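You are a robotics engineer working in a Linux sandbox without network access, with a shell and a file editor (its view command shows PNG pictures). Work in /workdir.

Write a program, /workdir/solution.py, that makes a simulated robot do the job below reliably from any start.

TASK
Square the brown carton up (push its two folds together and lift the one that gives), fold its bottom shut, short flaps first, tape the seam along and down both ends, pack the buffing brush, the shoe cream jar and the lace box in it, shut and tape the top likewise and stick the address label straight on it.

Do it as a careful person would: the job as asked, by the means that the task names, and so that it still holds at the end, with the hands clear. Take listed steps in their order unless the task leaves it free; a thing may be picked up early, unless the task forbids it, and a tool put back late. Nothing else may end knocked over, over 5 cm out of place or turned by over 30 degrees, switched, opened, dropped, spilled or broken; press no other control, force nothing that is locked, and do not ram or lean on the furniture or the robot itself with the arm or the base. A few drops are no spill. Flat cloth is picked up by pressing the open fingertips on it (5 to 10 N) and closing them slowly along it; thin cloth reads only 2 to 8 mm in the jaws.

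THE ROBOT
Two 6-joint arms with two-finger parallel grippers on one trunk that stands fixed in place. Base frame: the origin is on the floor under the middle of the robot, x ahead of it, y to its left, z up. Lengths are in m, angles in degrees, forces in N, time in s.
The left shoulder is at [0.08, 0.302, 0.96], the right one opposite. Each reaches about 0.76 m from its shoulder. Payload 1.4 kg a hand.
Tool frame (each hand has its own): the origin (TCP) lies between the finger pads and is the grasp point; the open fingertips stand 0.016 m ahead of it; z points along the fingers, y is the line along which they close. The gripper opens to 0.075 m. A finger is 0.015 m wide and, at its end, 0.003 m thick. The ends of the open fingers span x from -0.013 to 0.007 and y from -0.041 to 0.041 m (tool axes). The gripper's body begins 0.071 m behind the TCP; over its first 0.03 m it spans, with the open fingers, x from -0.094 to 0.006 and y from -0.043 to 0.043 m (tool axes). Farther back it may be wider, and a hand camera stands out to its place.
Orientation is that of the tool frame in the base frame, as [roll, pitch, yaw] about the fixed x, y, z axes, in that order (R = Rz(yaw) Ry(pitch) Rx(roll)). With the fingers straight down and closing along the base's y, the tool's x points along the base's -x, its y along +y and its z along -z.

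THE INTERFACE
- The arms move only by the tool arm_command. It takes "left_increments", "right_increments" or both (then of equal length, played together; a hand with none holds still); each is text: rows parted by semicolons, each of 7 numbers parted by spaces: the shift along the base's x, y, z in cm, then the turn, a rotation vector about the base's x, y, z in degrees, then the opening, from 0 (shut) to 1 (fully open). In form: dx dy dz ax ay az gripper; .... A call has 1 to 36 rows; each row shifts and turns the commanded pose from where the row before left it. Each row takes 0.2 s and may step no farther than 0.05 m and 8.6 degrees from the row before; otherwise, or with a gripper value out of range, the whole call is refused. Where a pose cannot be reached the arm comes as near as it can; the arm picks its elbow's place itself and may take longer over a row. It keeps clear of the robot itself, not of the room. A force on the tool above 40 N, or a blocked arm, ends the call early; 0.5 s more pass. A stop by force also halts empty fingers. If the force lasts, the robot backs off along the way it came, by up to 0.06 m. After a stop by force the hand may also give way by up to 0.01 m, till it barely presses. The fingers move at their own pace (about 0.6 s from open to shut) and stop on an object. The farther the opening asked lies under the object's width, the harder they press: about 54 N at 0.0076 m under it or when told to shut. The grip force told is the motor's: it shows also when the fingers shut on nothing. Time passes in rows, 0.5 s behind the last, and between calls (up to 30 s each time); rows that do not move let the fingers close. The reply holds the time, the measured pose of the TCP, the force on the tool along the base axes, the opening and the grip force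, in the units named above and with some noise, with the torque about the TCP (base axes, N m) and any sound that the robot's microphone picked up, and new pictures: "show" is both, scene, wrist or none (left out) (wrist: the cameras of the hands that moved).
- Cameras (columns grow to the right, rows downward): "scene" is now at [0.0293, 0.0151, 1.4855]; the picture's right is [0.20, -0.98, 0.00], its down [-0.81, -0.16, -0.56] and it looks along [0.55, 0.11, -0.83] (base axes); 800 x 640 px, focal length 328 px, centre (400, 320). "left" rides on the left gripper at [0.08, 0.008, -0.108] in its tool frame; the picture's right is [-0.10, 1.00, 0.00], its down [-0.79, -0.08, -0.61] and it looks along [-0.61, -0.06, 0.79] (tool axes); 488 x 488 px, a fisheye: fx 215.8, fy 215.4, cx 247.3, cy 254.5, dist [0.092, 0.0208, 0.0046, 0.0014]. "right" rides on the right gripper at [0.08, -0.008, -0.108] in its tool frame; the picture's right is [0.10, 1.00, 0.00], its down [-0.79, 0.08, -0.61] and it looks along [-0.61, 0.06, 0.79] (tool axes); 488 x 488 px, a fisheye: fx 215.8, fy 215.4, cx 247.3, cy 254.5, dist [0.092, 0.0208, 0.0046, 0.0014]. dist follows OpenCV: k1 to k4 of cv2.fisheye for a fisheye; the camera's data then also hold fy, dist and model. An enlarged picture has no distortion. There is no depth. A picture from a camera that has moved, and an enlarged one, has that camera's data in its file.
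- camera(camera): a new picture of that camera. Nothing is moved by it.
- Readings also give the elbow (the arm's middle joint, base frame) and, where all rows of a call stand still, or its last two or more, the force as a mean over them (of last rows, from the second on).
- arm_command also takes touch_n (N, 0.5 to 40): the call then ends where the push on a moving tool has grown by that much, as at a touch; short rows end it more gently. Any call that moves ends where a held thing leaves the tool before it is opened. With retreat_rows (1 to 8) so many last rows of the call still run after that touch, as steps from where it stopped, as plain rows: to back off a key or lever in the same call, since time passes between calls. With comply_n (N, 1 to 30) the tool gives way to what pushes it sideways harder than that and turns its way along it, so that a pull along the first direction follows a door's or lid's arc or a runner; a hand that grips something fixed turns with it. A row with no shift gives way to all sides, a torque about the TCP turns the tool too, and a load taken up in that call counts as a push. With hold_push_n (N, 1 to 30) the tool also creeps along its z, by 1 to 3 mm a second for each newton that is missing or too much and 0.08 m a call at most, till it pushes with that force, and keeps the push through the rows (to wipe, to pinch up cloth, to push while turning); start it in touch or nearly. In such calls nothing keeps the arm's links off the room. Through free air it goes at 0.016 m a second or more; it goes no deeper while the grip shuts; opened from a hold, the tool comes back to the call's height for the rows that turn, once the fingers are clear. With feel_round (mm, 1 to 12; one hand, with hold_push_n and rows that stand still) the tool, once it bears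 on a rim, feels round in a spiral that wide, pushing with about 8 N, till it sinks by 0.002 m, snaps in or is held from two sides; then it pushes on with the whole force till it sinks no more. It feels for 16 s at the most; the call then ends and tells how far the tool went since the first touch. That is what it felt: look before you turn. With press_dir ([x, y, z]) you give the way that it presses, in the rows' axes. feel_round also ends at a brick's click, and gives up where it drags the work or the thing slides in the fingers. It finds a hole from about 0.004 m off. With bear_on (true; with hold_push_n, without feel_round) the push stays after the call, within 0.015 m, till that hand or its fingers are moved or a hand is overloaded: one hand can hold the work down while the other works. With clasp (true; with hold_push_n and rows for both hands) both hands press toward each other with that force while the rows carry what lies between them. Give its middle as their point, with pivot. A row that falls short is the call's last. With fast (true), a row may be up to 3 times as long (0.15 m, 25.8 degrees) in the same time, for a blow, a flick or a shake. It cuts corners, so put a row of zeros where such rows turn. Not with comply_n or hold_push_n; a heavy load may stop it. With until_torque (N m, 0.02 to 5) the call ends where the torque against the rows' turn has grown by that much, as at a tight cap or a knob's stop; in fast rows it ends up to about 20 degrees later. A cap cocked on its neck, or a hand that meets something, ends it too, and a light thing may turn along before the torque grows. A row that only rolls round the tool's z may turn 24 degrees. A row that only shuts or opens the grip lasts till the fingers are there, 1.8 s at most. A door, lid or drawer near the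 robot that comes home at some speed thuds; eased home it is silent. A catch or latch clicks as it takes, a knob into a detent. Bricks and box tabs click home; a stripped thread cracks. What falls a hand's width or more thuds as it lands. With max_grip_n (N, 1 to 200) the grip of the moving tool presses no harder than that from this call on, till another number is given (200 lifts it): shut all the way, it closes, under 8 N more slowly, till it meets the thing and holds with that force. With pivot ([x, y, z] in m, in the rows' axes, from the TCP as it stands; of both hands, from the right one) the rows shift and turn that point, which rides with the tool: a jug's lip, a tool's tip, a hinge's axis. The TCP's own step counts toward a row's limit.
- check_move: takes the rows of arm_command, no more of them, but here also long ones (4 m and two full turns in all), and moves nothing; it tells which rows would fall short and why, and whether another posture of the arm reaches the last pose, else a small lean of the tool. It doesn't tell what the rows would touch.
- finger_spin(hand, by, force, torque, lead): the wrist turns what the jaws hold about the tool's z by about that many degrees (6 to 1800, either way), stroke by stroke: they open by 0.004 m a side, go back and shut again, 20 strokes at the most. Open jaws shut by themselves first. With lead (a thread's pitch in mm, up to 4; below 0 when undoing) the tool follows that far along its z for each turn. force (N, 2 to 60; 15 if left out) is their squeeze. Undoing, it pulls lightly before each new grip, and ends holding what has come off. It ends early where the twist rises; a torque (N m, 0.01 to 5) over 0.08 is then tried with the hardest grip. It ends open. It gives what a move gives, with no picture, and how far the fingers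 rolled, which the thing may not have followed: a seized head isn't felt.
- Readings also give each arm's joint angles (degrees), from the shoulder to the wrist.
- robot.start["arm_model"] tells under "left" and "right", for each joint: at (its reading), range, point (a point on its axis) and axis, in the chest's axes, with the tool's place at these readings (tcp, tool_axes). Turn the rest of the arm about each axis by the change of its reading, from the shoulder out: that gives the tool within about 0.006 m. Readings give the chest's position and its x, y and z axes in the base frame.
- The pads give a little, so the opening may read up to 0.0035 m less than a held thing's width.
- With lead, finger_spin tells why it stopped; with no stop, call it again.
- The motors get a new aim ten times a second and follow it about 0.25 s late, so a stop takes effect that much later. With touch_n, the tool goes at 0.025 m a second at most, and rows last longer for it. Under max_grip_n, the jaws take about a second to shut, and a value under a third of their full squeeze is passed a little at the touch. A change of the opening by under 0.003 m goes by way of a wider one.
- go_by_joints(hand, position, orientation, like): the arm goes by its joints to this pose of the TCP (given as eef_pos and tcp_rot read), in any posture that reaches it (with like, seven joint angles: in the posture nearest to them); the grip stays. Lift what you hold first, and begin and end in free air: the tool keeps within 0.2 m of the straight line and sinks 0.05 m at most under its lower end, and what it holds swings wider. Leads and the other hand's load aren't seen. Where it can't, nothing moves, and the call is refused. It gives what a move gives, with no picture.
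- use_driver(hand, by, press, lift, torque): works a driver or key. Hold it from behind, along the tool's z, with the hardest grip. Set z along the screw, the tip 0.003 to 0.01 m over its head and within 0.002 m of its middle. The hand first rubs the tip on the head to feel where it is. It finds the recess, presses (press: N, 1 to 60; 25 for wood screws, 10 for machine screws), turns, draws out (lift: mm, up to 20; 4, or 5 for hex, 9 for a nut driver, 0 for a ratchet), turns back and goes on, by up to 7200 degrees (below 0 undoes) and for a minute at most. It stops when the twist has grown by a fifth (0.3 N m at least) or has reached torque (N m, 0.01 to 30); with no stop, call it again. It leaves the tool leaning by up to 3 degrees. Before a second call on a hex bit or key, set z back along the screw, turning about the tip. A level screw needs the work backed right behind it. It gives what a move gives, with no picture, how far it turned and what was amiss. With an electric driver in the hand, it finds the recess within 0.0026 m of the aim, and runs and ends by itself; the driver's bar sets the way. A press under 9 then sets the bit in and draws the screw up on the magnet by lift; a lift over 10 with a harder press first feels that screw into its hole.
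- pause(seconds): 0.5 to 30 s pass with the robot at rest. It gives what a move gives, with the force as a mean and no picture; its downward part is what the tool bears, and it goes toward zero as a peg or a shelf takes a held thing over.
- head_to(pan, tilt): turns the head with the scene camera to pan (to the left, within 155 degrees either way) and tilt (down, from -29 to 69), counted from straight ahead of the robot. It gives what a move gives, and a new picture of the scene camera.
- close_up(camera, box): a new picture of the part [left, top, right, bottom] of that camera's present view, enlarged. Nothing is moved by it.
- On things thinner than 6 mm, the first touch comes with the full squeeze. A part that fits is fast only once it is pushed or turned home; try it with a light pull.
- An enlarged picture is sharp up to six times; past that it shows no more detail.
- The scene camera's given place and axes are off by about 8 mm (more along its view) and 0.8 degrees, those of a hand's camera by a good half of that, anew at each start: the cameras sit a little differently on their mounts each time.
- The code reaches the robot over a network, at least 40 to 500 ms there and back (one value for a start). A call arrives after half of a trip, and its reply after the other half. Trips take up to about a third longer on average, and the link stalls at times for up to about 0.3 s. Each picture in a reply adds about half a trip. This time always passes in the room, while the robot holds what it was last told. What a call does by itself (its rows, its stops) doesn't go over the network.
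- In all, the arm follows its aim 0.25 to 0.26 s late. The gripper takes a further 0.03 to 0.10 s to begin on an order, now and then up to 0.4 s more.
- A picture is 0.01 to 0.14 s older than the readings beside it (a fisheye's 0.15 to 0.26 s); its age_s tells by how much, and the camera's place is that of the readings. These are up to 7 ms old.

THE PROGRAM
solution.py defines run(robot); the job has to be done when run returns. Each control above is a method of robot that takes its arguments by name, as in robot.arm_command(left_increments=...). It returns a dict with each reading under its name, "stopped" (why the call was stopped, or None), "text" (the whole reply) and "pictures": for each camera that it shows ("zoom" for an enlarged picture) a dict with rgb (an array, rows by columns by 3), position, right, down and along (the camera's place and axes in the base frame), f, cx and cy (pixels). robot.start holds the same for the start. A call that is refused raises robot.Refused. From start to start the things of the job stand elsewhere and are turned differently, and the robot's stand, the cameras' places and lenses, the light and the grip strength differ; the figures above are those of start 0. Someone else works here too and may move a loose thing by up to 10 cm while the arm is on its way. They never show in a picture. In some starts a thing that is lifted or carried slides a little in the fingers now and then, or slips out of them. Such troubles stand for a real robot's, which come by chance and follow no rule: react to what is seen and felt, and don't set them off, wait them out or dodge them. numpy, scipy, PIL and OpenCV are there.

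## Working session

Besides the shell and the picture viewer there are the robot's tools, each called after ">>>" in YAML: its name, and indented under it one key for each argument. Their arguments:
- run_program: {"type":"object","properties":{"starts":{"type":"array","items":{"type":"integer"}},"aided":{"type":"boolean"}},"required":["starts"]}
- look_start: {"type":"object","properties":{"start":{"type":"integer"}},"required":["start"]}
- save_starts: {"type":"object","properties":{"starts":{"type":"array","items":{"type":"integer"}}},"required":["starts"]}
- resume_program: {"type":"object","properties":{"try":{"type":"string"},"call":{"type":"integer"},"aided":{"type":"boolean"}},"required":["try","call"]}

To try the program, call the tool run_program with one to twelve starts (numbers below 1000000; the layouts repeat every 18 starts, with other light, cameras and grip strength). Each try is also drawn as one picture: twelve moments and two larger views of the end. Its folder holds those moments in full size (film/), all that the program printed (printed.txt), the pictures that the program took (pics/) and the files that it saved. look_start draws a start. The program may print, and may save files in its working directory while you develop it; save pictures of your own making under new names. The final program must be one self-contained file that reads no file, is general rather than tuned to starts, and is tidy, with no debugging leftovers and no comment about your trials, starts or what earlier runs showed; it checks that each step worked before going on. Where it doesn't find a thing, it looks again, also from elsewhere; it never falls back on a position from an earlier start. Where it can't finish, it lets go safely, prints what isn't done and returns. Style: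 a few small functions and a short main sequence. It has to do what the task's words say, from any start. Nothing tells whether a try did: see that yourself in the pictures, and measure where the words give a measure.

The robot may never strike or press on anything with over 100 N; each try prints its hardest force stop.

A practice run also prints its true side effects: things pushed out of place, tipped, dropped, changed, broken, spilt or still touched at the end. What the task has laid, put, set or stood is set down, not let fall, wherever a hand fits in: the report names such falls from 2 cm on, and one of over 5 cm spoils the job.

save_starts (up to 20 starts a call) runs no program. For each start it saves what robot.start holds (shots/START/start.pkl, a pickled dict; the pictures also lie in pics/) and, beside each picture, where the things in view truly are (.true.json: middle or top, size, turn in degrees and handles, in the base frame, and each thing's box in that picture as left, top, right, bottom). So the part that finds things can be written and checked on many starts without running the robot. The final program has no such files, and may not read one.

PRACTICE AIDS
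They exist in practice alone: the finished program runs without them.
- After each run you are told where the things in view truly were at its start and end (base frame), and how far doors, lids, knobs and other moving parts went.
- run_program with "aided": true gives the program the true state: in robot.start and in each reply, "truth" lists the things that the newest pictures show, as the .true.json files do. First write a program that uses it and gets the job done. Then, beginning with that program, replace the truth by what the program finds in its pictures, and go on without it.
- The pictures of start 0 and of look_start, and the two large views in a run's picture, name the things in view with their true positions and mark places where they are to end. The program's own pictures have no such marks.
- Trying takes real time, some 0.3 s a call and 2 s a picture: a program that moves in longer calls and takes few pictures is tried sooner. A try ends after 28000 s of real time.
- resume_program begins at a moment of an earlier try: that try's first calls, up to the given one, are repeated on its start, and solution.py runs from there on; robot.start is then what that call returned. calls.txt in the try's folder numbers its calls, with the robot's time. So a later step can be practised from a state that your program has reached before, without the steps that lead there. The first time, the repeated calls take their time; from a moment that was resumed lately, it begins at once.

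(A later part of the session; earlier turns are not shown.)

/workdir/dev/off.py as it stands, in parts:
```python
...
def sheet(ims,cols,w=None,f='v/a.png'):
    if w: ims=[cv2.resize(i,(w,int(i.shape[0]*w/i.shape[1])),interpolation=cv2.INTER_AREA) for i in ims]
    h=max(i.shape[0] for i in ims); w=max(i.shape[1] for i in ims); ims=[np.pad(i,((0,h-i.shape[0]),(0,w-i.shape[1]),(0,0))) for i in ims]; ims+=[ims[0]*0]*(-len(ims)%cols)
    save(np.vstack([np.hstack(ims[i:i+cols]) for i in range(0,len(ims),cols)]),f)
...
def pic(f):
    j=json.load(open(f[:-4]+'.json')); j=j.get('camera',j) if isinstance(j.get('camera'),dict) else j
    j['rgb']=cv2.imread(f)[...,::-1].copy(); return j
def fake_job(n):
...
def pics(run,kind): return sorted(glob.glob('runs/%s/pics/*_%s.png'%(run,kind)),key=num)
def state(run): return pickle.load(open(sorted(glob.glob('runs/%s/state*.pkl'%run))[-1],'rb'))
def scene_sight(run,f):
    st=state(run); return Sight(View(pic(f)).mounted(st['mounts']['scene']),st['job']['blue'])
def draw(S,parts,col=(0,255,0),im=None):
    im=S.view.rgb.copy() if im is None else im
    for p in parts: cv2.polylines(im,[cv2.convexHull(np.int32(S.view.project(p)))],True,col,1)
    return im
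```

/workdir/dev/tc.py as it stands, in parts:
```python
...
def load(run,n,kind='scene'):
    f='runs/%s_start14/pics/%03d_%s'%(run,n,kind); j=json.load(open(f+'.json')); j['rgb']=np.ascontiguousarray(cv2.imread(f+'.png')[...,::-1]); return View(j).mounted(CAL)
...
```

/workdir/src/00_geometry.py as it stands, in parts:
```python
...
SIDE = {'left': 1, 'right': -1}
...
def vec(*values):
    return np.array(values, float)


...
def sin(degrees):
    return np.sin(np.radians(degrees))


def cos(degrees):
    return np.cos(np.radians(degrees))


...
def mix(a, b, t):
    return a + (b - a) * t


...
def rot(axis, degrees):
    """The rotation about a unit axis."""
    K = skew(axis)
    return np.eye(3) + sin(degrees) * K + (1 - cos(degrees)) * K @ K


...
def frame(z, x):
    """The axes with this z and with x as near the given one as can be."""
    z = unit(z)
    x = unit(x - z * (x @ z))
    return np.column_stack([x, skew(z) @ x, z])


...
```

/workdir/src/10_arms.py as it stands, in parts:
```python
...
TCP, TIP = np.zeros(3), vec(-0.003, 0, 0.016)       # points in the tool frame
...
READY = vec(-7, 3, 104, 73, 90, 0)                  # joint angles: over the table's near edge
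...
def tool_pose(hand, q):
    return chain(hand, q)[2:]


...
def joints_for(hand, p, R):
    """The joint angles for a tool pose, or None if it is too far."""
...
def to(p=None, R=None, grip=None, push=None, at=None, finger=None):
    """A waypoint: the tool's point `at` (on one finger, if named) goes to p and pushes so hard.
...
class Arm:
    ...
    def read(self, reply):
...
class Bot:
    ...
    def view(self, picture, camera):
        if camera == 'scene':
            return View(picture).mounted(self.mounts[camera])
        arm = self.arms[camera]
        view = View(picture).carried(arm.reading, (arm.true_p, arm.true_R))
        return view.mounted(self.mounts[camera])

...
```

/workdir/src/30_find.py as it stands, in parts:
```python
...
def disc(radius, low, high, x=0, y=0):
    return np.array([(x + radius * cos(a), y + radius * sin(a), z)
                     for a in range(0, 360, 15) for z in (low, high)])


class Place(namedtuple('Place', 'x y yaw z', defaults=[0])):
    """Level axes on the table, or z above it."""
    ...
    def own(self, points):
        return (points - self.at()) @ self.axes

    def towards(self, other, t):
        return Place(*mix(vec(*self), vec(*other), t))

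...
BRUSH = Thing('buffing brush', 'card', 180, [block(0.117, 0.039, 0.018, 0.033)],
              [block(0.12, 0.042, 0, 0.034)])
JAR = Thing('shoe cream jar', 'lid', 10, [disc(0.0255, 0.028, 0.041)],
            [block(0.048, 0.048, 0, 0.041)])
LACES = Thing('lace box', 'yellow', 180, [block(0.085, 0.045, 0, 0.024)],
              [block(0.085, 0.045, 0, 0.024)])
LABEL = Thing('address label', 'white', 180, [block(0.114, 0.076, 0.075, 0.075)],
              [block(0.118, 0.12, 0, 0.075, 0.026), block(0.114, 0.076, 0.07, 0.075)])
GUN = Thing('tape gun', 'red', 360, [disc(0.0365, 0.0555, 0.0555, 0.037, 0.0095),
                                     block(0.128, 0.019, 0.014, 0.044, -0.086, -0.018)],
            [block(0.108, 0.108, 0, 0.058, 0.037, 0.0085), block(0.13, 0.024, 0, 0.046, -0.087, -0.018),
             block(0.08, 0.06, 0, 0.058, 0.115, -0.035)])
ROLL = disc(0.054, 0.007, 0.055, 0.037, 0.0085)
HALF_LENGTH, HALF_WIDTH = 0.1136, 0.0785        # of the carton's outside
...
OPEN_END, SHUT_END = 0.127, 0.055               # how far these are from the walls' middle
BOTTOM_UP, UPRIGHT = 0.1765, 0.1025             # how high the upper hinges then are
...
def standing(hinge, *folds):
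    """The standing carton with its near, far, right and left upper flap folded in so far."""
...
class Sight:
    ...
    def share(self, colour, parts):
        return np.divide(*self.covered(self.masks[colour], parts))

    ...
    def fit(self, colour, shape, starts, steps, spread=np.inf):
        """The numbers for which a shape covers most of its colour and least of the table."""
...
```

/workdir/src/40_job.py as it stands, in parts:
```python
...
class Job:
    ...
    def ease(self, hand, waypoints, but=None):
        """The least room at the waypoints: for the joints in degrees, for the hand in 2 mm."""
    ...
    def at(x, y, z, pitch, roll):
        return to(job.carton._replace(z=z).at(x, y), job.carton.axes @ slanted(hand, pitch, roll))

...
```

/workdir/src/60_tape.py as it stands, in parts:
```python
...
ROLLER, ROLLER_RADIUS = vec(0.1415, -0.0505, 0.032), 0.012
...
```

```bash
cd /workdir; grep -n "carton (" runs/074_start6/log.txt | tail -8 | cut -c1-170; ls runs/074_start6/film runs/074_start10/film; sed -n 325,340p runs/074_start6/calls.txt | cut -c1-200; python3 - <<'E'
exec(open('/workdir/dev/off.py').read())
ims=[]
for r,f,c in (('074_start10','298',(459,-129,46)),('074_start6','369',None),('074_start3','310',(447,-114,46)),('074_start7','418',None)):
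    im=pic('runs/%s/pics/%s_zoom.png'%(r,f))['rgb']; ims.append(im[320:640,100:500])
sheet(ims,2,800)
E
```

```text
213:[263 t457]   carton (492 28 -9) [ 1. -5. 85. 85.] 0.96 0.008 spill 0.01 true (501 29 -7) z866 tilt 90 Kw:93 lb:87 lw:87 rb:96 rw:87
224:[274 t475]   carton (450 -113 46) [20. -1. 85. 85.] 0.67 0.019 spill -0.00 true (457 -109 43) z866 tilt 90 Kw:92 fb:18 ft:-5 lb:87 lw:88 rb:92 rw:88
237:[285 t488]   carton (460 -103 40) [20. -6. 85. 85.] 0.95 0.023 spill 0.01 true (464 -99 39) z866 tilt 90 Kw:92 fb:18 ft:-5 lb:87 lw:88 rb:92 rw:88
248:[296 t505]   carton (452 -108 46) [20.  0. 85. 85.] 0.67 0.018 spill -0.00 true (458 -106 43) z866 tilt 90 Kw:92 fb:18 ft:-5 lb:87 lw:88 rb:92 rw:88
259:[307 t521]   carton (462 -124 51) [90. 17. 85. 85.] 0.78 0.014 spill 0.01 true (469 -120 47) z866 tilt 90 Kb:18 Kt:4 Kw:92 fb:90 ft:-8 lb:91 lw:88 rb:92 rw:88
265:[313 t534]   carton (460 -128 47) [90. 90. 90. 90.] 0.73 0.027 spill 0.01 true (468 -122 47) z866 tilt 90 Kb:88 Kw:92 fb:90 ft:-6 lb:91 lw:88 rb:92 rw:88
275:[324 t546]   carton (460 -128 47) [90. 90. 90. 90.] 0.73 0.027 spill 0.01 true (468 -122 47) z866 tilt 90 Kb:88 Kw:92 fb:90 ft:-6 lb:91 lw:88 rb:92 rw:88
372:[385 t621]   carton (502 -112 49) [90. 90. 90. 90.] 0.95 0.010 spill 0.06 true (500 -109 48) z866 tilt 90 Kb:52 Kw:93 fb:53 ft:-9 lb:89 lw:87 rb:92
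runs/074_start10/film:
00_0s.png
01_25s.png
02_60s.png
03_86s.png
04_112s.png
05_144s.png
06_201s.png
07_251s.png
08_313s.png
09_422s.png
10_576s.png
11_621s.png

runs/074_start6/film:
00_0s.png
01_26s.png
02_52s.png
03_95s.png
04_121s.png
05_164s.png
06_216s.png
07_269s.png
08_345s.png
09_477s.png
10_562s.png
11_641s.png
325 550.9 s arm_command
326 552.9 s arm_command
327 553.6 s arm_command
328 554.4 s arm_command
329 554.5 s close_up
330 555.9 s arm_command
331 556.7 s arm_command
332 557.9 s arm_command
333 558.6 s arm_command
334 559.4 s arm_command
335 560.1 s arm_command
336 561.1 s arm_command
337 562.1 s arm_command
338 563.0 s arm_command
339 564.0 s arm_command
340 566.1 s arm_command
```

View /workdir/v/a.png

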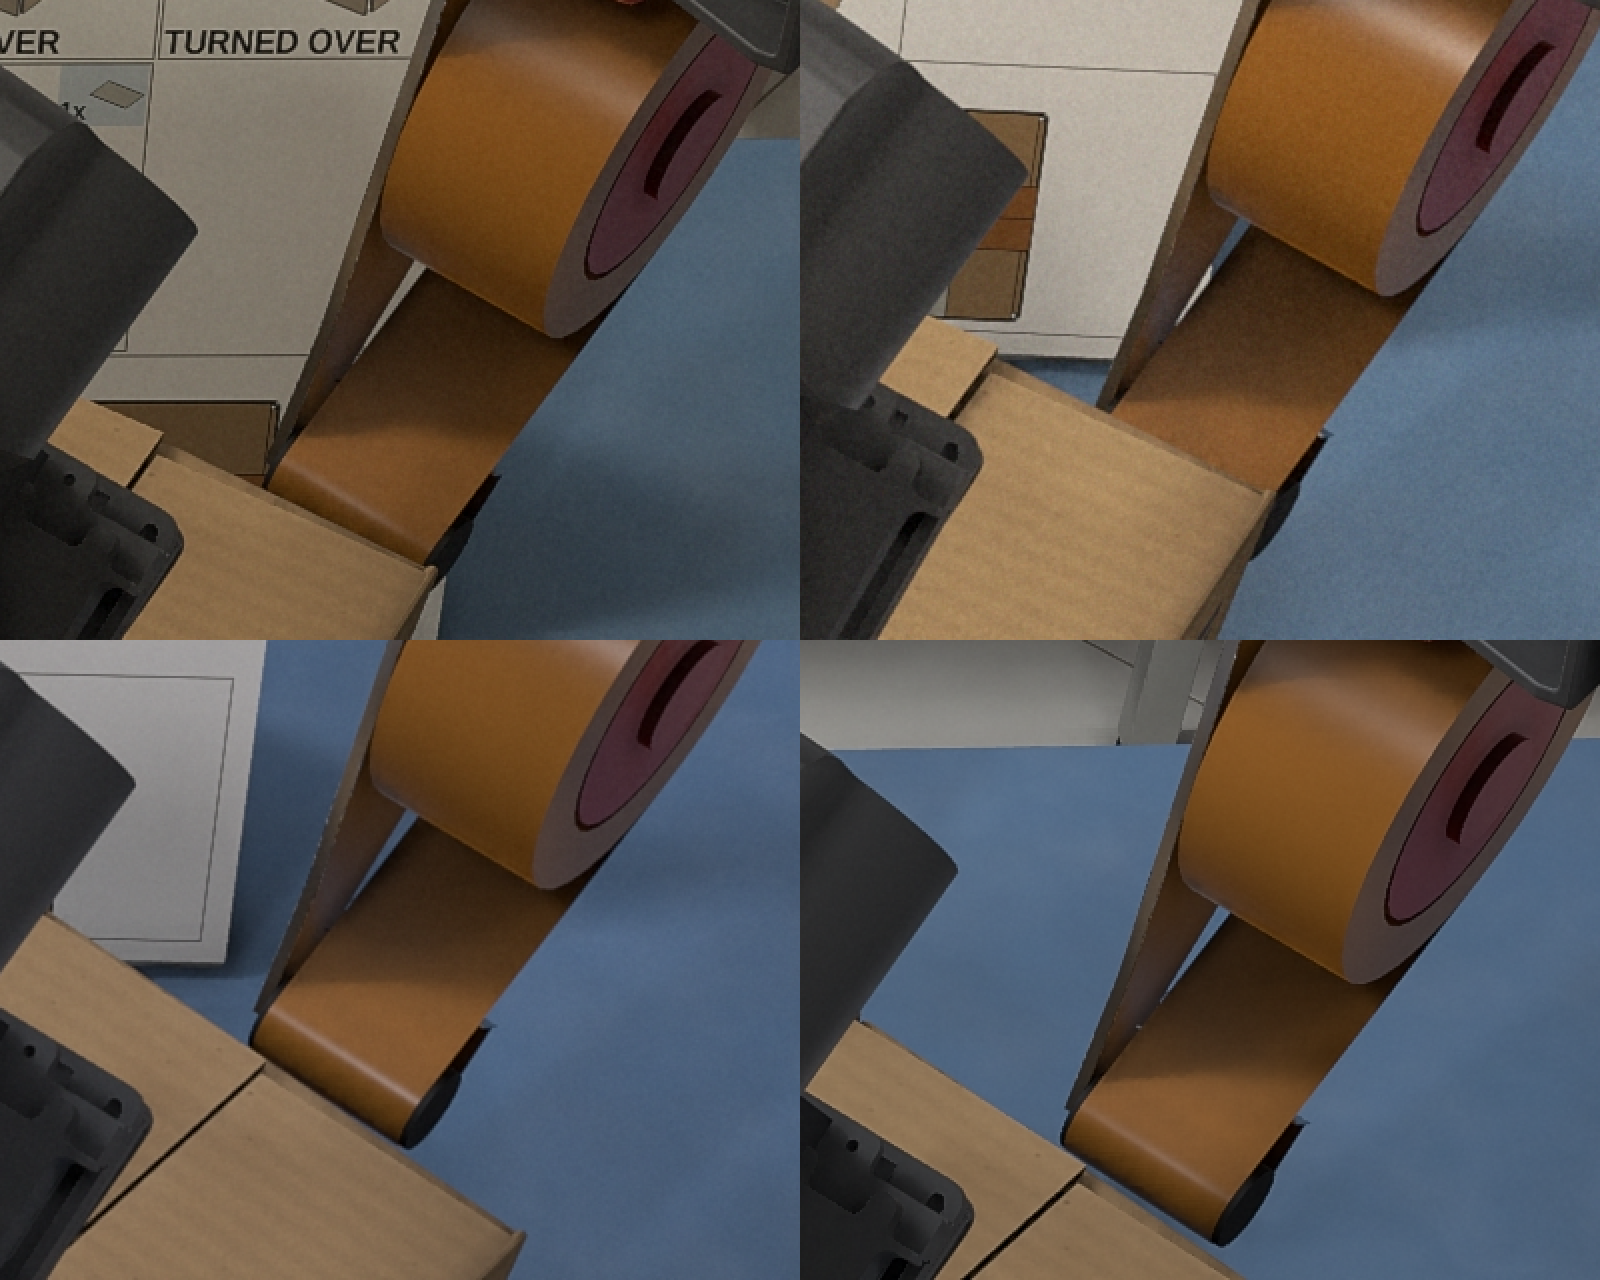

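```bash
cd /workdir; awk '/true roller/{f=1} f{print}' runs/072_start10/log.txt | grep -v '\. roll:' | sed -n 14,60p | cut -c1-110; grep -n "tape:15[01]" runs/074_start{6,14,7}/log.txt | cut -c1-120; ls runs | tail -32 | tr '\n' ' '
```

```text
[271 t514]       . round_edge:1455 r 523 -188 937 lag 0 0 0 g22
[272 t515]     roll -102 16 e88 N0.0 at 1 -103 17 steer [-0.1  0.   0. ] rips 3 
[273 t516]     roll -102 16 e88 N1.5 at 2 -103 17 steer [-0.5  0.1  0. ] rips 3 
[274 t517]     roll -102 16 e88 N2.5 at 1 -105 17 steer [-0.8  0.1  0. ] rips 3 
[275 t518]     roll -102 16 e88 N3.5 at 2 -105 17 steer [-1.2  0.2  0. ] rips 4 RIP
[275 t518]   landed -5 0 -10
[277 t520]     roll -92 16 e88 N6.0 at -0 -99 19 steer [-0.9  0.8  0. ] rips 4 
[278 t522]     roll -81 16 e88 N6.0 at 1 -84 19 steer [-1.1  0.8  0. ] rips 5 RIP
[279 t523]     roll -71 16 e88 N6.0 at 0 -73 19 steer [-1.1  0.9  0. ] rips 5 
[280 t524]     roll -61 16 e88 N6.0 at 0 -61 20 steer [-1.1  0.9  0. ] rips 6 RIP
[281 t525]     roll -50 16 e88 N6.0 at 0 -50 20 steer [-1.2  0.9  0. ] rips 7 RIP
[282 t526]     roll -40 16 e88 N6.0 at 1 -41 20 steer [-1.4  0.9  0. ] rips 7 
[283 t528]       . tape:1478 l 422 -80 924 lag -4 -4 -3 g33
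[284 t532]       . tape:1479 l 469 -9 965 lag 2 -1 1 g0
[285 t533]     roll -30 16 e86 N6.0 at 1 -27 20 steer [-1.5  0.8  0. ] rips 8 RIP
[286 t534]     roll -20 16 e84 N6.0 at 0 -19 21 steer [-1.5  0.8  0. ] rips 8 
[287 t535]     roll -10 16 e82 N6.0 at 0 -11 21 steer [-1.5  0.8  0. ] rips 9 RIP
[288 t536]     roll 1 16 e77 N6.0 at 0 -0 21 steer [-1.5  0.9  0. ] rips 9 
[289 t538]     roll 11 16 e72 N6.0 at -0 9 21 steer [-1.5  1.   0. ] rips 9 
[290 t539]     roll 22 16 e67 N6.0 at 1 20 22 steer [-1.5  1.1  0. ] rips 9 
[291 t540]     roll 32 16 e62 N6.0 at 1 31 22 steer [-1.5  1.4  0. ] rips 10 RIP
[292 t541]     roll 43 16 e56 N6.0 at 2 43 21 steer [-1.5  1.5  0. ] rips 10 
[293 t542]     roll 53 16 e51 N6.0 at 3 52 21 steer [-1.5  1.5  0. ] rips 11 RIP
[294 t544]     roll 64 16 e46 N6.0 at 3 63 21 steer [-1.5  1.5  0. ] rips 12 RIP
[295 t545]     roll 74 16 e41 N6.0 at 0 73 20 steer [-1.5  1.5  0. ] rips 12 
[296 t546]     roll 85 16 e36 N6.0 at -2 82 19 steer [-1.5  1.5  0. ] rips 12 
[297 t549]       . tape:1483 l 470 -66 928 lag 3 3 -8 g0
[298 t551]     roll 95 16 e36 N4.5 at -1 91 18 steer [-1.5  1.5  0. ] rips 12 
[299 t552]     roll 105 16 e36 N4.5 at -1 102 19 steer [-1.5  1.5  0. ] rips 12 
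[300 t554]       . round_edge:1454 r 355 -21 910 lag 1 -5 -1 g22
[301 t555]       . round_edge:1455 r 355 -23 906 lag 0 -3 3 g22
[302 t557]   >> ['stopped in row 1 (left hand): the arm was blocked (hand on something outside); the commanded
[302 t557] FAILED tape the bottom   File "solution.py", line 1625, in new    r=old(*a,**k); f(r,*a,**k); retur
[302 t557]  l 475 -69 938 lag 0 0 0 | r 348 -27 891 lag 0 0 0
[303 t557] true (454 -109 46) z866 tilt 90 Kb:90 Kw:92 fb:90 lb:90 lw:88 rb:91 rw:88
runs/074_start6/log.txt:276:[325 t551]       . tape:1507 r 462 -297 1060 lag 8 -3 10 g22
runs/074_start6/log.txt:277:[326 t553]       . tape:1510 r 562 -238 875 lag 15 1 2 g22
runs/074_start6/log.txt:278:[327 t554]       . tape:1511 r 576 -236 878 lag 1 -0 -2 g22
runs/074_start6/log.txt:279:[328 t554]       . tape:1511 r 573 -236 871 lag 4 -1 5 g22
runs/074_start14/log.txt:240:[289 t581]       . tape:1507 r 472 -305 1067 lag -2 5 3 g22
runs/074_start14/log.txt:241:[290 t583]       . tape:1510 r 567 -227 879 lag 3 0 -2 g22
runs/074_start14/log.txt:242:[291 t584]       . tape:1511 r 574 -227 877 lag -4 1 -1 g22
runs/074_start14/log.txt:243:[292 t585]       . tape:1511 r 569 -226 873 lag 1 -1 3 g22
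runs/074_start7/log.txt:321:[366 t716]       . tape:1507 r 475 -300 1065 lag -5 -0 5 g22
runs/074_start7/log.txt:322:[367 t718]       . tape:1510 r 571 -216 875 lag -1 -7 2 g22
runs/074_start7/log.txt:323:[368 t719]       . tape:1511 r 570 -221 873 lag -0 -2 4 g22
runs/074_start7/log.txt:324:[369 t720]       . tape:1511 r 572 -224 876 lag -2 1 0 g22
066_start14 067_start14 068_start14 069_start14 070_start0 070_start1 070_start10 070_start12 070_start13 070_start14 070_start15 070_start16 070_start17 070_start3 070_start6 070_start7 071_start14 071_start6 071_start7 072_start10 072_start13 072_start14 072_start3 072_start6 072_start7 073_start7 074_start10 074_start13 074_start14 074_start3 074_start6 074_start7 
```

```bash
cd /workdir; for s in 6 7; do echo "#### $s"; awk '/== 11 /{f=1} f{print} /FAILED/{if(f)exit}' runs/074_start$s/log.txt | cut -c1-150|tail -8; done; echo; echo "### 6 s10";  awk '/== 10 /{f=1} f{print} /FAILED/{if(f)exit}' runs/074_start6/log.txt | cut -c1-150; echo "### 7 s6";  awk '/== 6 /{f=1} f{print} /FAILED/{if(f)exit}' runs/074_start7/log.txt | cut -c1-190;  echo "### 13 s5";  awk '/== 5 /{f=1} f{print} /FAILED/{if(f)exit}' runs/074_start13/log.txt | cut -c1-190 | tail -16
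```

```text
#### 6
[271 t473]       . crease_long_flap:1381 l 363 -98 974 lag 0 1 -4 g3
[272 t474]       . crease_long_flap:1382 l 362 -98 974 lag 1 2 -4 g29
[273 t475]       . crease_long_flap:1383 l 349 -59 1009 lag -2 3 3 g29
[274 t475]   carton (450 -113 46) [20. -1. 85. 85.] 0.67 0.019 spill -0.00 true (457 -109 43) z866 tilt 90 Kw:92 fb:18 ft:-5 lb:87 lw:88 rb:92 rw:88
[275 t477]       . take_long_flap:1371 l 451 -13 974 lag 3 3 0 g35
[276 t478]       . take_long_flap:1372 l 455 -12 973 lag -0 1 1 g35
[277 t479]       . take_long_flap:1373 l 457 -10 975 lag -2 -0 -0 g0
[277 t479] FAILED ('the long flap is not between the fingers',) [('run', 1783), ('carry_out', 1678), ('seal', 1544), ('fold_long_flaps', 1413), ('take
#### 7
[312 t616]       . crease_long_flap:1381 l 364 -99 970 lag -1 2 1 g3
[313 t618]       . crease_long_flap:1382 l 365 -99 970 lag -1 2 1 g30
[314 t619]       . crease_long_flap:1383 l 350 -57 1004 lag -2 1 7 g30
[315 t619]   carton (452 -113 45) [19. -2. 85. 85.] 0.66 0.015 spill -0.00 true (446 -107 43) z866 tilt 90 Kw:92 fb:18 lb:87 lw:88 rb:90 rw:88
[316 t622]       . take_long_flap:1371 l 456 -11 968 lag 1 0 6 g35
[317 t623]       . take_long_flap:1372 l 459 -11 971 lag -2 -0 3 g35
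[318 t624]       . take_long_flap:1373 l 460 -12 972 lag -2 1 3 g0
[318 t624] FAILED ('the long flap is not between the fingers',) [('run', 1783), ('carry_out', 1678), ('seal', 1544), ('fold_long_flaps', 1413), ('take

### 6 s10
[241 t398] == 10 fold the right short flap of the bottom real 491
[242 t398]   carton (402 -35 -2) [ 0. -4. 60. 85.] 0.95 0.012 spill 0.00 true (406 -35 -2) z866 tilt 90 Kw:93 lb:87 lw:87 rb:49 rw:87
[243 t400]       . set_short_flap:1355 l 330 35 973 lag -3 -0 2 g34 | r 398 -112 988 lag 1 -9 -28 g2
[244 t400]       . set_short_flap:1358 l 329 35 972 lag -1 -0 3 g34 | r 402 -111 987 lag -3 -9 -27 g2
[245 t402]       . set_short_flap:1359 l 328 35 972 lag -1 1 3 g0
[246 t405]   >> ['stopped in row 14 (right hand): the force on the tool passed its limit at 41 N (the readings are from after the stop); the commanded
[246 t405] FAILED ('stopped in row 14 (right hand): the force on the tool passed its limit at 41 N (the readings are from after the stop); the command
### 7 s6
[256 t447] == 6 stand it bottom up real 484
[257 t447]   carton (359 -27 0) [-8.] 0.96 0.013 spill 0.02 true (357 -14 0) z742 tilt 0 Kw:99 lw:81 rw:81
[258 t453]   >> ['stopped in row 14 (left hand): the force on the tool passed its limit at 40 N (the readings are from after the stop); the commanded pose is now the measured one']
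[258 t453] FAILED ('stopped in row 14 (left hand): the force on the tool passed its limit at 40 N (the readings are from after the stop); the commanded pose is now the  [('carry_out', 1678),
### 13 s5
[163 t273]       . drag_flat:1155 l 359 45 754 lag -1 5 -2 g75 | r 361 -153 754 lag 1 3 -2 g75
[164 t274]       . drag_flat:1157 l 356 48 817 lag 1 2 5 g75 | r 360 -150 815 lag 3 0 7 g75
[165 t277]       . drag_flat:1158 l 308 332 953 lag 0 1 4 g75 | r 315 -327 948 lag -0 -4 6 g75
[166 t277]   locate flat carton  (361 -56 0) 0.96 0.01 
[168 t281]       . take_folds:1167 l 350 140 836 lag 0 0 4 g0 | r 348 -250 806 lag 3 -3 4 g75
[169 t282]       . take_folds:1169 l 349 141 765 lag 1 -0 -0 g0 | r 346 -250 758 lag 6 -3 2 g75
[170 t283]       . take_folds:1170 l 349 141 765 lag 1 -1 -0 g0 | r 349 -252 757 lag 3 -1 3 g75
[171 t285]       . take_folds:1171 l 349 140 762 lag 1 1 -27 g0 | r 346 -252 738 lag 5 -1 -10 g74
[172 t286]       . take_folds:1172 l 348 141 764 lag 0 -1 -2 g0 | r 347 -252 742 lag 5 -1 5 g75
[173 t287]       . take_folds:1174 r 351 -252 745 lag 1 -1 1 g75
[174 t288]       . take_folds:1174 r 353 -253 746 lag -1 -1 1 g75
[175 t289]       . take_folds:1174 r 351 -254 747 lag 1 1 -1 g75
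[176 t291]       . take_folds:1175 r 347 -228 746 lag 4 20 0 g75
[177 t294]       . crack:1182 l 351 91 783 lag -3 50 -20 g0 | r 276 -199 760 lag 71 -29 -13 g75
[178 t298]       . crack:1184 r 269 -157 814 lag 7 -36 -10 g75
[178 t298] FAILED ('the carton does not open',) [('<module>', 74), ('run', 1783), ('carry_out', 1678), ('square_up', 1225), ('crack', 1185)]
```

```bash
cd /workdir; ls runs/074_start13/pics | grep scene | tr '\n' ' '; grep -n "locate address" runs/074_start{13,7}/log.txt | cut -c1-150; python3 - <<'E'
exec(open('/workdir/dev/off.py').read())
fs=['074_start6/pics/282_scene.png','074_start6/pics/316_scene.png','074_start7/pics/300_scene.png','074_start7/pics/365_scene.png']+[f[5:] for f in pics('074_start13','scene')[1:3]]
ims=[cv2.resize(pic('runs/'+f)['rgb'][150:470,150:600],(900,640),interpolation=cv2.INTER_CUBIC) for f in fs]
sheet(ims,2,800)
print(state('074_start13')['job'], state('074_start13')['places'])
E
```

```text
000_scene.json 000_scene.png 006_scene.json 006_scene.png 212_scene.json 212_scene.png 232_scene.json 232_scene.png 249_scene.json 249_scene.png runs/074_start13/log.txt:49:[105 t157]   locate address label  (490 195 -4) 0.91 0.00 true (496 193 -94) z815 tilt 0
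runs/074_start13/log.txt:50:[106 t157]   locate address label  (641 96 7) 0.83 0.00 true (496 193 -94) z815 tilt 0
runs/074_start7/log.txt:49:[105 t179]   locate address label  (432 345 -2) 0.99 0.00 true (428 343 -91) z815 tilt 0
runs/074_start7/log.txt:50:[106 t179]   locate address label  (430 345 -1) 0.94 0.00 true (428 343 -91) z815 tilt 0
{'blue': array([ 96., 116., 130.]), 'front': np.float64(0.1920000000000001), 'right_edge': np.float64(-0.6859999999999999), 'left_edge': np.float64(0.5620000000000012), 'gun_stand': ('P', 0.495, -0.48, -105, 0), 'flat_spot': ('P', 0.36, -0.05, 0, 0), 'turning_spot': ('P', 0.36, -0.045, 0, 0), 'carton': None, 'turns': 0, 'folds': [0, 0, 0, 0]} {'flat carton': ('P', np.float64(0.3826250000000002), np.float64(-0.10162499999999942), np.float64(-3.0), 0), 'tape gun': ('P', np.float64(0.4908750000000003), np.float64(-0.4882499999999998), np.float64(-105.5), 0), 'shoe cream jar': ('P', np.float64(0.29100000000000015), np.float64(-0.5279999999999998), np.float64(-5.0), 0), 'buffing brush': ('P', np.float64(0.4450000000000002), np.float64(0.36000000000000004), np.float64(-8.25), 0), 'lace box': ('P', np.float64(0.32500000000000007), np.float64(0.37500000000000006), np.float64(-106.0), 0), 'address label': ('P', np.float64(0.6408750000000004), np.float64(0.09550000000000075), np.float64(6.75), 0)}
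```

View /workdir/v/a.png

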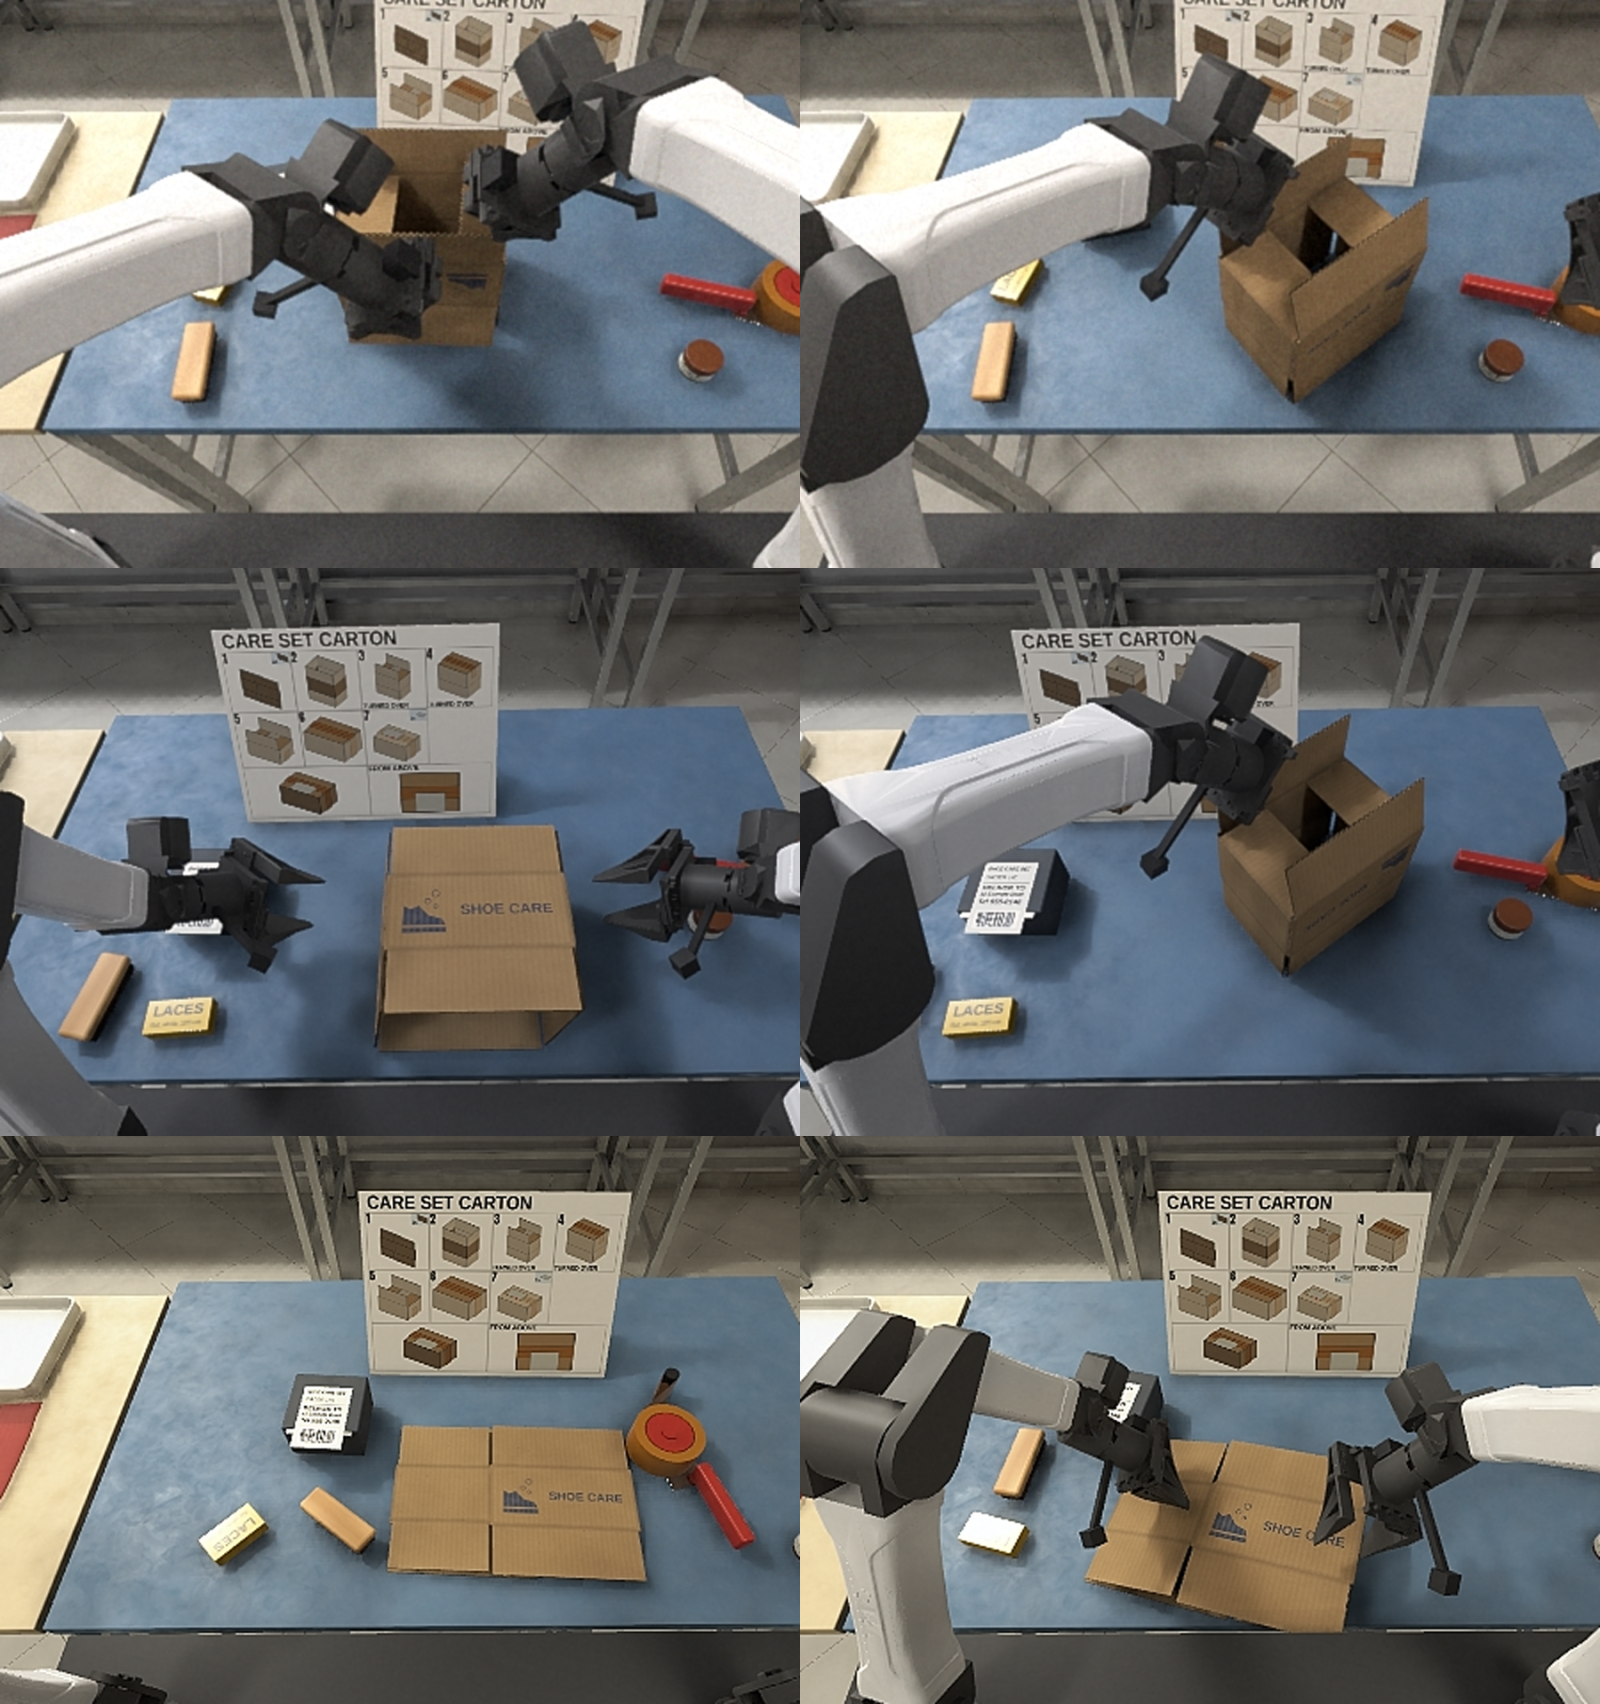

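```bash
cd /workdir; awk '/== 6 /{f=1} f{print} /== 7/{exit}' runs/074_start7/log.txt | cut -c1-200; cat > /tmp/a.py <<'E'
exec(open('/workdir/dev/off.py').read())
st=pickle.load(open('runs/074_start7/state06.pkl','rb')); job=fake_job(7)
job.places={t:Place(*st['places'][t.name][1:]) for t in(GUN,JAR,BRUSH,LACES,LABEL)}
job.turning_spot=Place(*st['job']['turning_spot'][1:]); start=Place(0.359,-0.027,0); turns=1; shut=False; middle=0.01
def pose(hand, t, up=0, out=0, clasp=0, down=0, style=None):
    s, place = SIDE[hand], start.towards(job.turning_spot, t)
    dip, inwards = style or styles[hand]
    R = place.axes @ rot(Y, 90 * (turns - 1 + t))
    height = abs(R[2, 2]) * HALF_WIDTH + max(R[2, 0] * (SHUT_END if shut else OPEN_END),-R[2, 0] * OPEN_END)
    z = rot(Z, -s * inwards) @ X
    return to(place.at(z=height + up) + R @ vec(middle, s * (HALF_LENGTH + out), 0),place.axes @ rot(Y, dip + 90 * t) @ frame(z, np.cross(z, s * Z)), 0.85,-s * clasp * R[:, 1] - Z * down, at=TIP)
away=(1, 0.03, 0.05);marks = (0, 0.04, 0.05), (0,), (0.4, 0.018), (0.7, 0.018), (1, 0.018), (1, 0, 0.015), away
styles = {hand: max(product(range(15, 60, 5), (35, 45, 55, 65)), key=lambda style: job.ease(hand, [pose(hand, *mark, style=style) for mark in marks])) for hand in SIDE}
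print(styles,job.places[LABEL])
for h in SIDE:
  for m in marks:
    w=pose(h,*m); p=w['p']-w['R']@TIP; q=joints_for(h,p,w['R']); print(h,m,q.round(),round(job.ease(h,[w]),1))
w=pose('left',*marks[0]); q1=joints_for('left',w['p']-w['R']@TIP,w['R'])
for t in np.linspace(0,1,11):
    q=mix(READY,q1,t); p,R=tool_pose('left',q); print(q.round(),p.round(3),round(job.ease('left',[to(p,R)]),1))
E
python3 /tmp/a.py
```

```text
[256 t447] == 6 stand it bottom up real 484
[257 t447]   carton (359 -27 0) [-8.] 0.96 0.013 spill 0.02 true (357 -14 0) z742 tilt 0 Kw:99 lw:81 rw:81
[258 t453]   >> ['stopped in row 14 (left hand): the force on the tool passed its limit at 40 N (the readings are from after the stop); the commanded pose is now the measured one']
[258 t453] FAILED ('stopped in row 14 (left hand): the force on the tool passed its limit at 40 N (the readings are from after the stop); the commanded pose is now the  [('carry_out', 1678), ('tip_ove
[258 t453]  l 413 176 832 lag 0 0 0 | r 408 -209 838 lag 0 0 0
[259 t453] true (357 -14 0) z742 tilt 0 Kw:99 lw:81 rw:81
[260 t455]       . back_off:1652 l 403 183 843 lag -0 -0 0 g64
[261 t456]       . back_off:1653 l 385 207 887 lag -0 1 2 g64
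[262 t458]       . back_off:1652 r 401 -219 848 lag -2 0 -2 g64
[263 t459]       . back_off:1653 r 389 -251 893 lag -7 2 -6 g64
[264 t463]       . retire:1664 l 303 331 968 lag 1 -0 2 g64
[265 t466]       . retire:1664 r 292 -335 980 lag -3 2 -6 g64
[266 t466]   carton (359 -27 0) [-8.] 0.96 0.013 spill 0.02 true (357 -14 0) z742 tilt 0 Kw:99 lw:81 rw:81
[267 t472]       . tip_over:1256 l 367 138 855 lag 1 -1 4 g64 | r 374 -191 863 lag -5 0 -4 g64
[268 t473]       . tip_over:1257 l 370 112 818 lag -2 -1 0 g64 | r 375 -167 825 lag -6 1 -7 g64
[269 t474]       . tip_over:1258 l 368 112 816 lag 1 -1 2 g64 | r 373 -165 820 lag -3 -0 -1 g64
[270 t477]       . tip_over:1259 l 373 90 818 lag -4 -3 1 g64 | r 371 -146 818 lag -2 6 1 g64
[271 t482]       . tip_over:1262 l 356 72 866 lag 4 -4 9 g64 | r 370 -163 874 lag -10 5 1 g64
[272 t483]       . tip_over:1265 l 357 69 858 lag 3 -1 -4 g64 | r 371 -165 858 lag -11 7 -4 g64
[273 t486]       . tip_over:1266 l 361 118 882 lag -1 1 5 g64 | r 366 -210 884 lag -6 1 3 g64
[274 t491]       . tip_over:1267 l 310 331 950 lag -3 0 4 g64 | r 298 -333 957 lag -5 -0 2 g64
[275 t491]   carton (367 -45 0) [ 0. -2. -2.  2.] 0.92 0.031 spill 0.04 true (360 -41 3) z866 tilt 90 lw:85 rw:85
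[275 t491] == 7 fold the left short flap of the bottom real 536
{'left': (40, 55), 'right': (25, 65)} Place(x=np.float64(0.43012500000000026), y=np.float64(0.34487500000000093), yaw=np.float64(-1.25), z=0)
left (0, 0.04, 0.05) [ -2.  26. 153. -47.  33.  88.] 16.6
left (0,) [  9.  42. 152. -71.  42.  99.] 16.1
left (0.4, 0.018) [  9.  16. 136.   2.  38. 105.] 13.2
left (0.7, 0.018) [  9.  24. 119.  36.  34. 107.] 11.4
left (1, 0.018) [ 10.  41. 103.  63.  30. 105.] 13.0
left (1, 0, 0.015) [  7.  44. 103.  63.  31. 101.] 17.2
left (1, 0.03, 0.05) [  1.  42. 101.  76.  34.  92.] 12.2
right (0, 0.04, 0.05) [-15.  35. 144. -35.  13.  61.] 10.9
right (0,) [ -5.  51. 146. -77.  21.  84.] 10.8
right (0.4, 0.018) [ -6.  23. 136.   5.  23.  76.] 20.7
right (0.7, 0.018) [ -7.  28. 121.  42.  26.  74.] 23.6
right (1, 0.018) [ -7.  42. 110.  66.  29.  76.] 22.2
right (1, 0, 0.015) [-10.  46. 108.  67.  31.  72.] 21.1
right (1, 0.03, 0.05) [-16.  44. 104.  80.  35.  64.] 8.3
[ -7.   3. 104.  73.  90.   0.] [0.3   0.329 0.969] 15.0
[ -7.   5. 109.  61.  84.   9.] [0.33  0.308 0.936] 27.0
[ -6.   8. 114.  49.  79.  18.] [0.356 0.285 0.907] 30
[ -6.  10. 119.  37.  73.  26.] [0.377 0.263 0.884] 21.2
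[ -5.  12. 124.  25.  67.  35.] [0.393 0.242 0.867] 14.0
[ -5.  14. 129.  13.  62.  44.] [0.403 0.221 0.855] 10.9
[ -4.  17. 133.   1.  56.  53.] [0.407 0.203 0.849] 9.1
[ -4.  19. 138. -11.  50.  61.] [0.404 0.186 0.847] 0.9
[ -3.  21. 143. -23.  45.  70.] [0.395 0.171 0.85 ] 1.6
[ -3.  24. 148. -35.  39.  79.] [0.38  0.158 0.856] 8.7
[ -2.  26. 153. -47.  33.  88.] [0.36  0.148 0.866] 16.6
```

```bash
cd /workdir; grep -n "carton (" runs/074_start{7,14}/log.txt | tail -30 | grep "90. 90. 90" | cut -c1-150; cat > /tmp/g.py <<'E'
exec(open('/workdir/dev/off.py').read())
BAND=np.array([(x,y,z) for x,y in((0.072,0.0495),(0.1335,-0.0595),(0.1415,-0.0505)) for z in(0.008,0.056)])
WHEEL=disc(0.0125,0.008,0.056,0.1415,-0.0505)
ims=[]
for r,f,c,now in (('074_start3','310',(447,-114,46),(3,-159,-48)),('074_start7','418',(452,-113,45),(6,-162,-29)),('074_start14','338',(450,-113,45),(0,-160,-40)),('074_start10','298',(459,-129,46),(10,-160,-35))):
    S=scene_sight(r,'runs/%s/pics/%s_zoom.png'%(r,f)); lid=Place(c[0]/1e3,c[1]/1e3,c[2],BOTTOM_UP)
    axes=lid.axes@frame(-X,-vec(0,cos(88),sin(88))); p=lid.at(*vec(*now)/1e3)
    def placed(pts,x): 
        return p+S.view.axes[:,:2]@x[:2]+(pts-ROLLER)@(rot(S.view.axes[:,2],x[2])@axes).T
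    shape=lambda x:[placed(q,x) for q in(ROLL,BAND,WHEEL)]
    x=S.fit('tape',shape,[(0,0,0)],(0.005,0.005,2),(0.02,0.02,5))
    im=draw(S,shape(x)); im=draw(S,[lid._replace(z=0).placed(q) for q in standing(BOTTOM_UP,90,90,90,90)[:3]],(255,0,255),im)
    m=np.uint8(np.dstack([S.masks['tape'],S.masks['card'],S.masks['table']])*255); m=draw(S,shape(x),(255,255,255),m)
    print(r,x,S.share('tape',shape(x)),(lid.own(placed(ROLLER,x))*1e3).round())
    ims+=[im[200:640,100:560],m[200:640,100:560]]
sheet(ims,4)
E
python3 /tmp/g.py
```

```text
runs/074_start7/log.txt:310:[354 t692]   carton (457 -112 46) [90. 90. 90. 90.] 0.74 0.013 spill -0.00 true (449 -107 45) z866 tilt 90 Kb:90 Kw:92 fb:
runs/074_start7/log.txt:320:[365 t710]   carton (456 -111 45) [90. 90. 90. 90.] 0.74 0.014 spill -0.00 true (449 -107 45) z866 tilt 90 Kb:90 Kw:92 fb:
runs/074_start7/log.txt:376:[402 t771]   carton (419 -70 42) [90. 90. 90. 90.] 0.97 0.011 spill 0.01 true (412 -66 42) z866 tilt 90 Kb:90 fb:90 lb:90 
runs/074_start14/log.txt:229:[277 t560]   carton (454 -115 46) [90. 90. 90. 90.] 0.72 0.014 spill 0.00 true (447 -118 46) z866 tilt 90 Kb:90 Kw:93 fb:
runs/074_start14/log.txt:239:[288 t576]   carton (454 -115 46) [90. 90. 90. 90.] 0.72 0.015 spill 0.00 true (446 -118 46) z866 tilt 90 Kb:90 Kw:93 fb:
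runs/074_start14/log.txt:260:[307 t611]   carton (458 -121 47) [90. 90. 90. 90.] 0.95 0.009 spill 0.05 true (447 -122 46) z866 tilt 90 Kb:53 fb:53 lb:
runs/074_start14/log.txt:274:[319 t633]   carton (487 -192 54) [90. 90. 90. 90.] 0.95 0.008 spill 0.07 true (476 -193 53) z866 tilt 90 Kb:53 Kw:93 fb:
074_start3 [ 0.0075  0.0013 -3.    ] 0.5367834712944676 [  -3. -163.  -49.]
074_start7 [ 0.      0.0019 -2.875 ] 0.546088710524657 [   5. -161.  -30.]
074_start14 [-0.0031  0.0013 -2.25  ] 0.5191285031525569 [   1. -157.  -41.]
074_start10 [ 0.0019  0.0156 -3.    ] 0.5651758537181453 [  -0. -152.  -43.]
```

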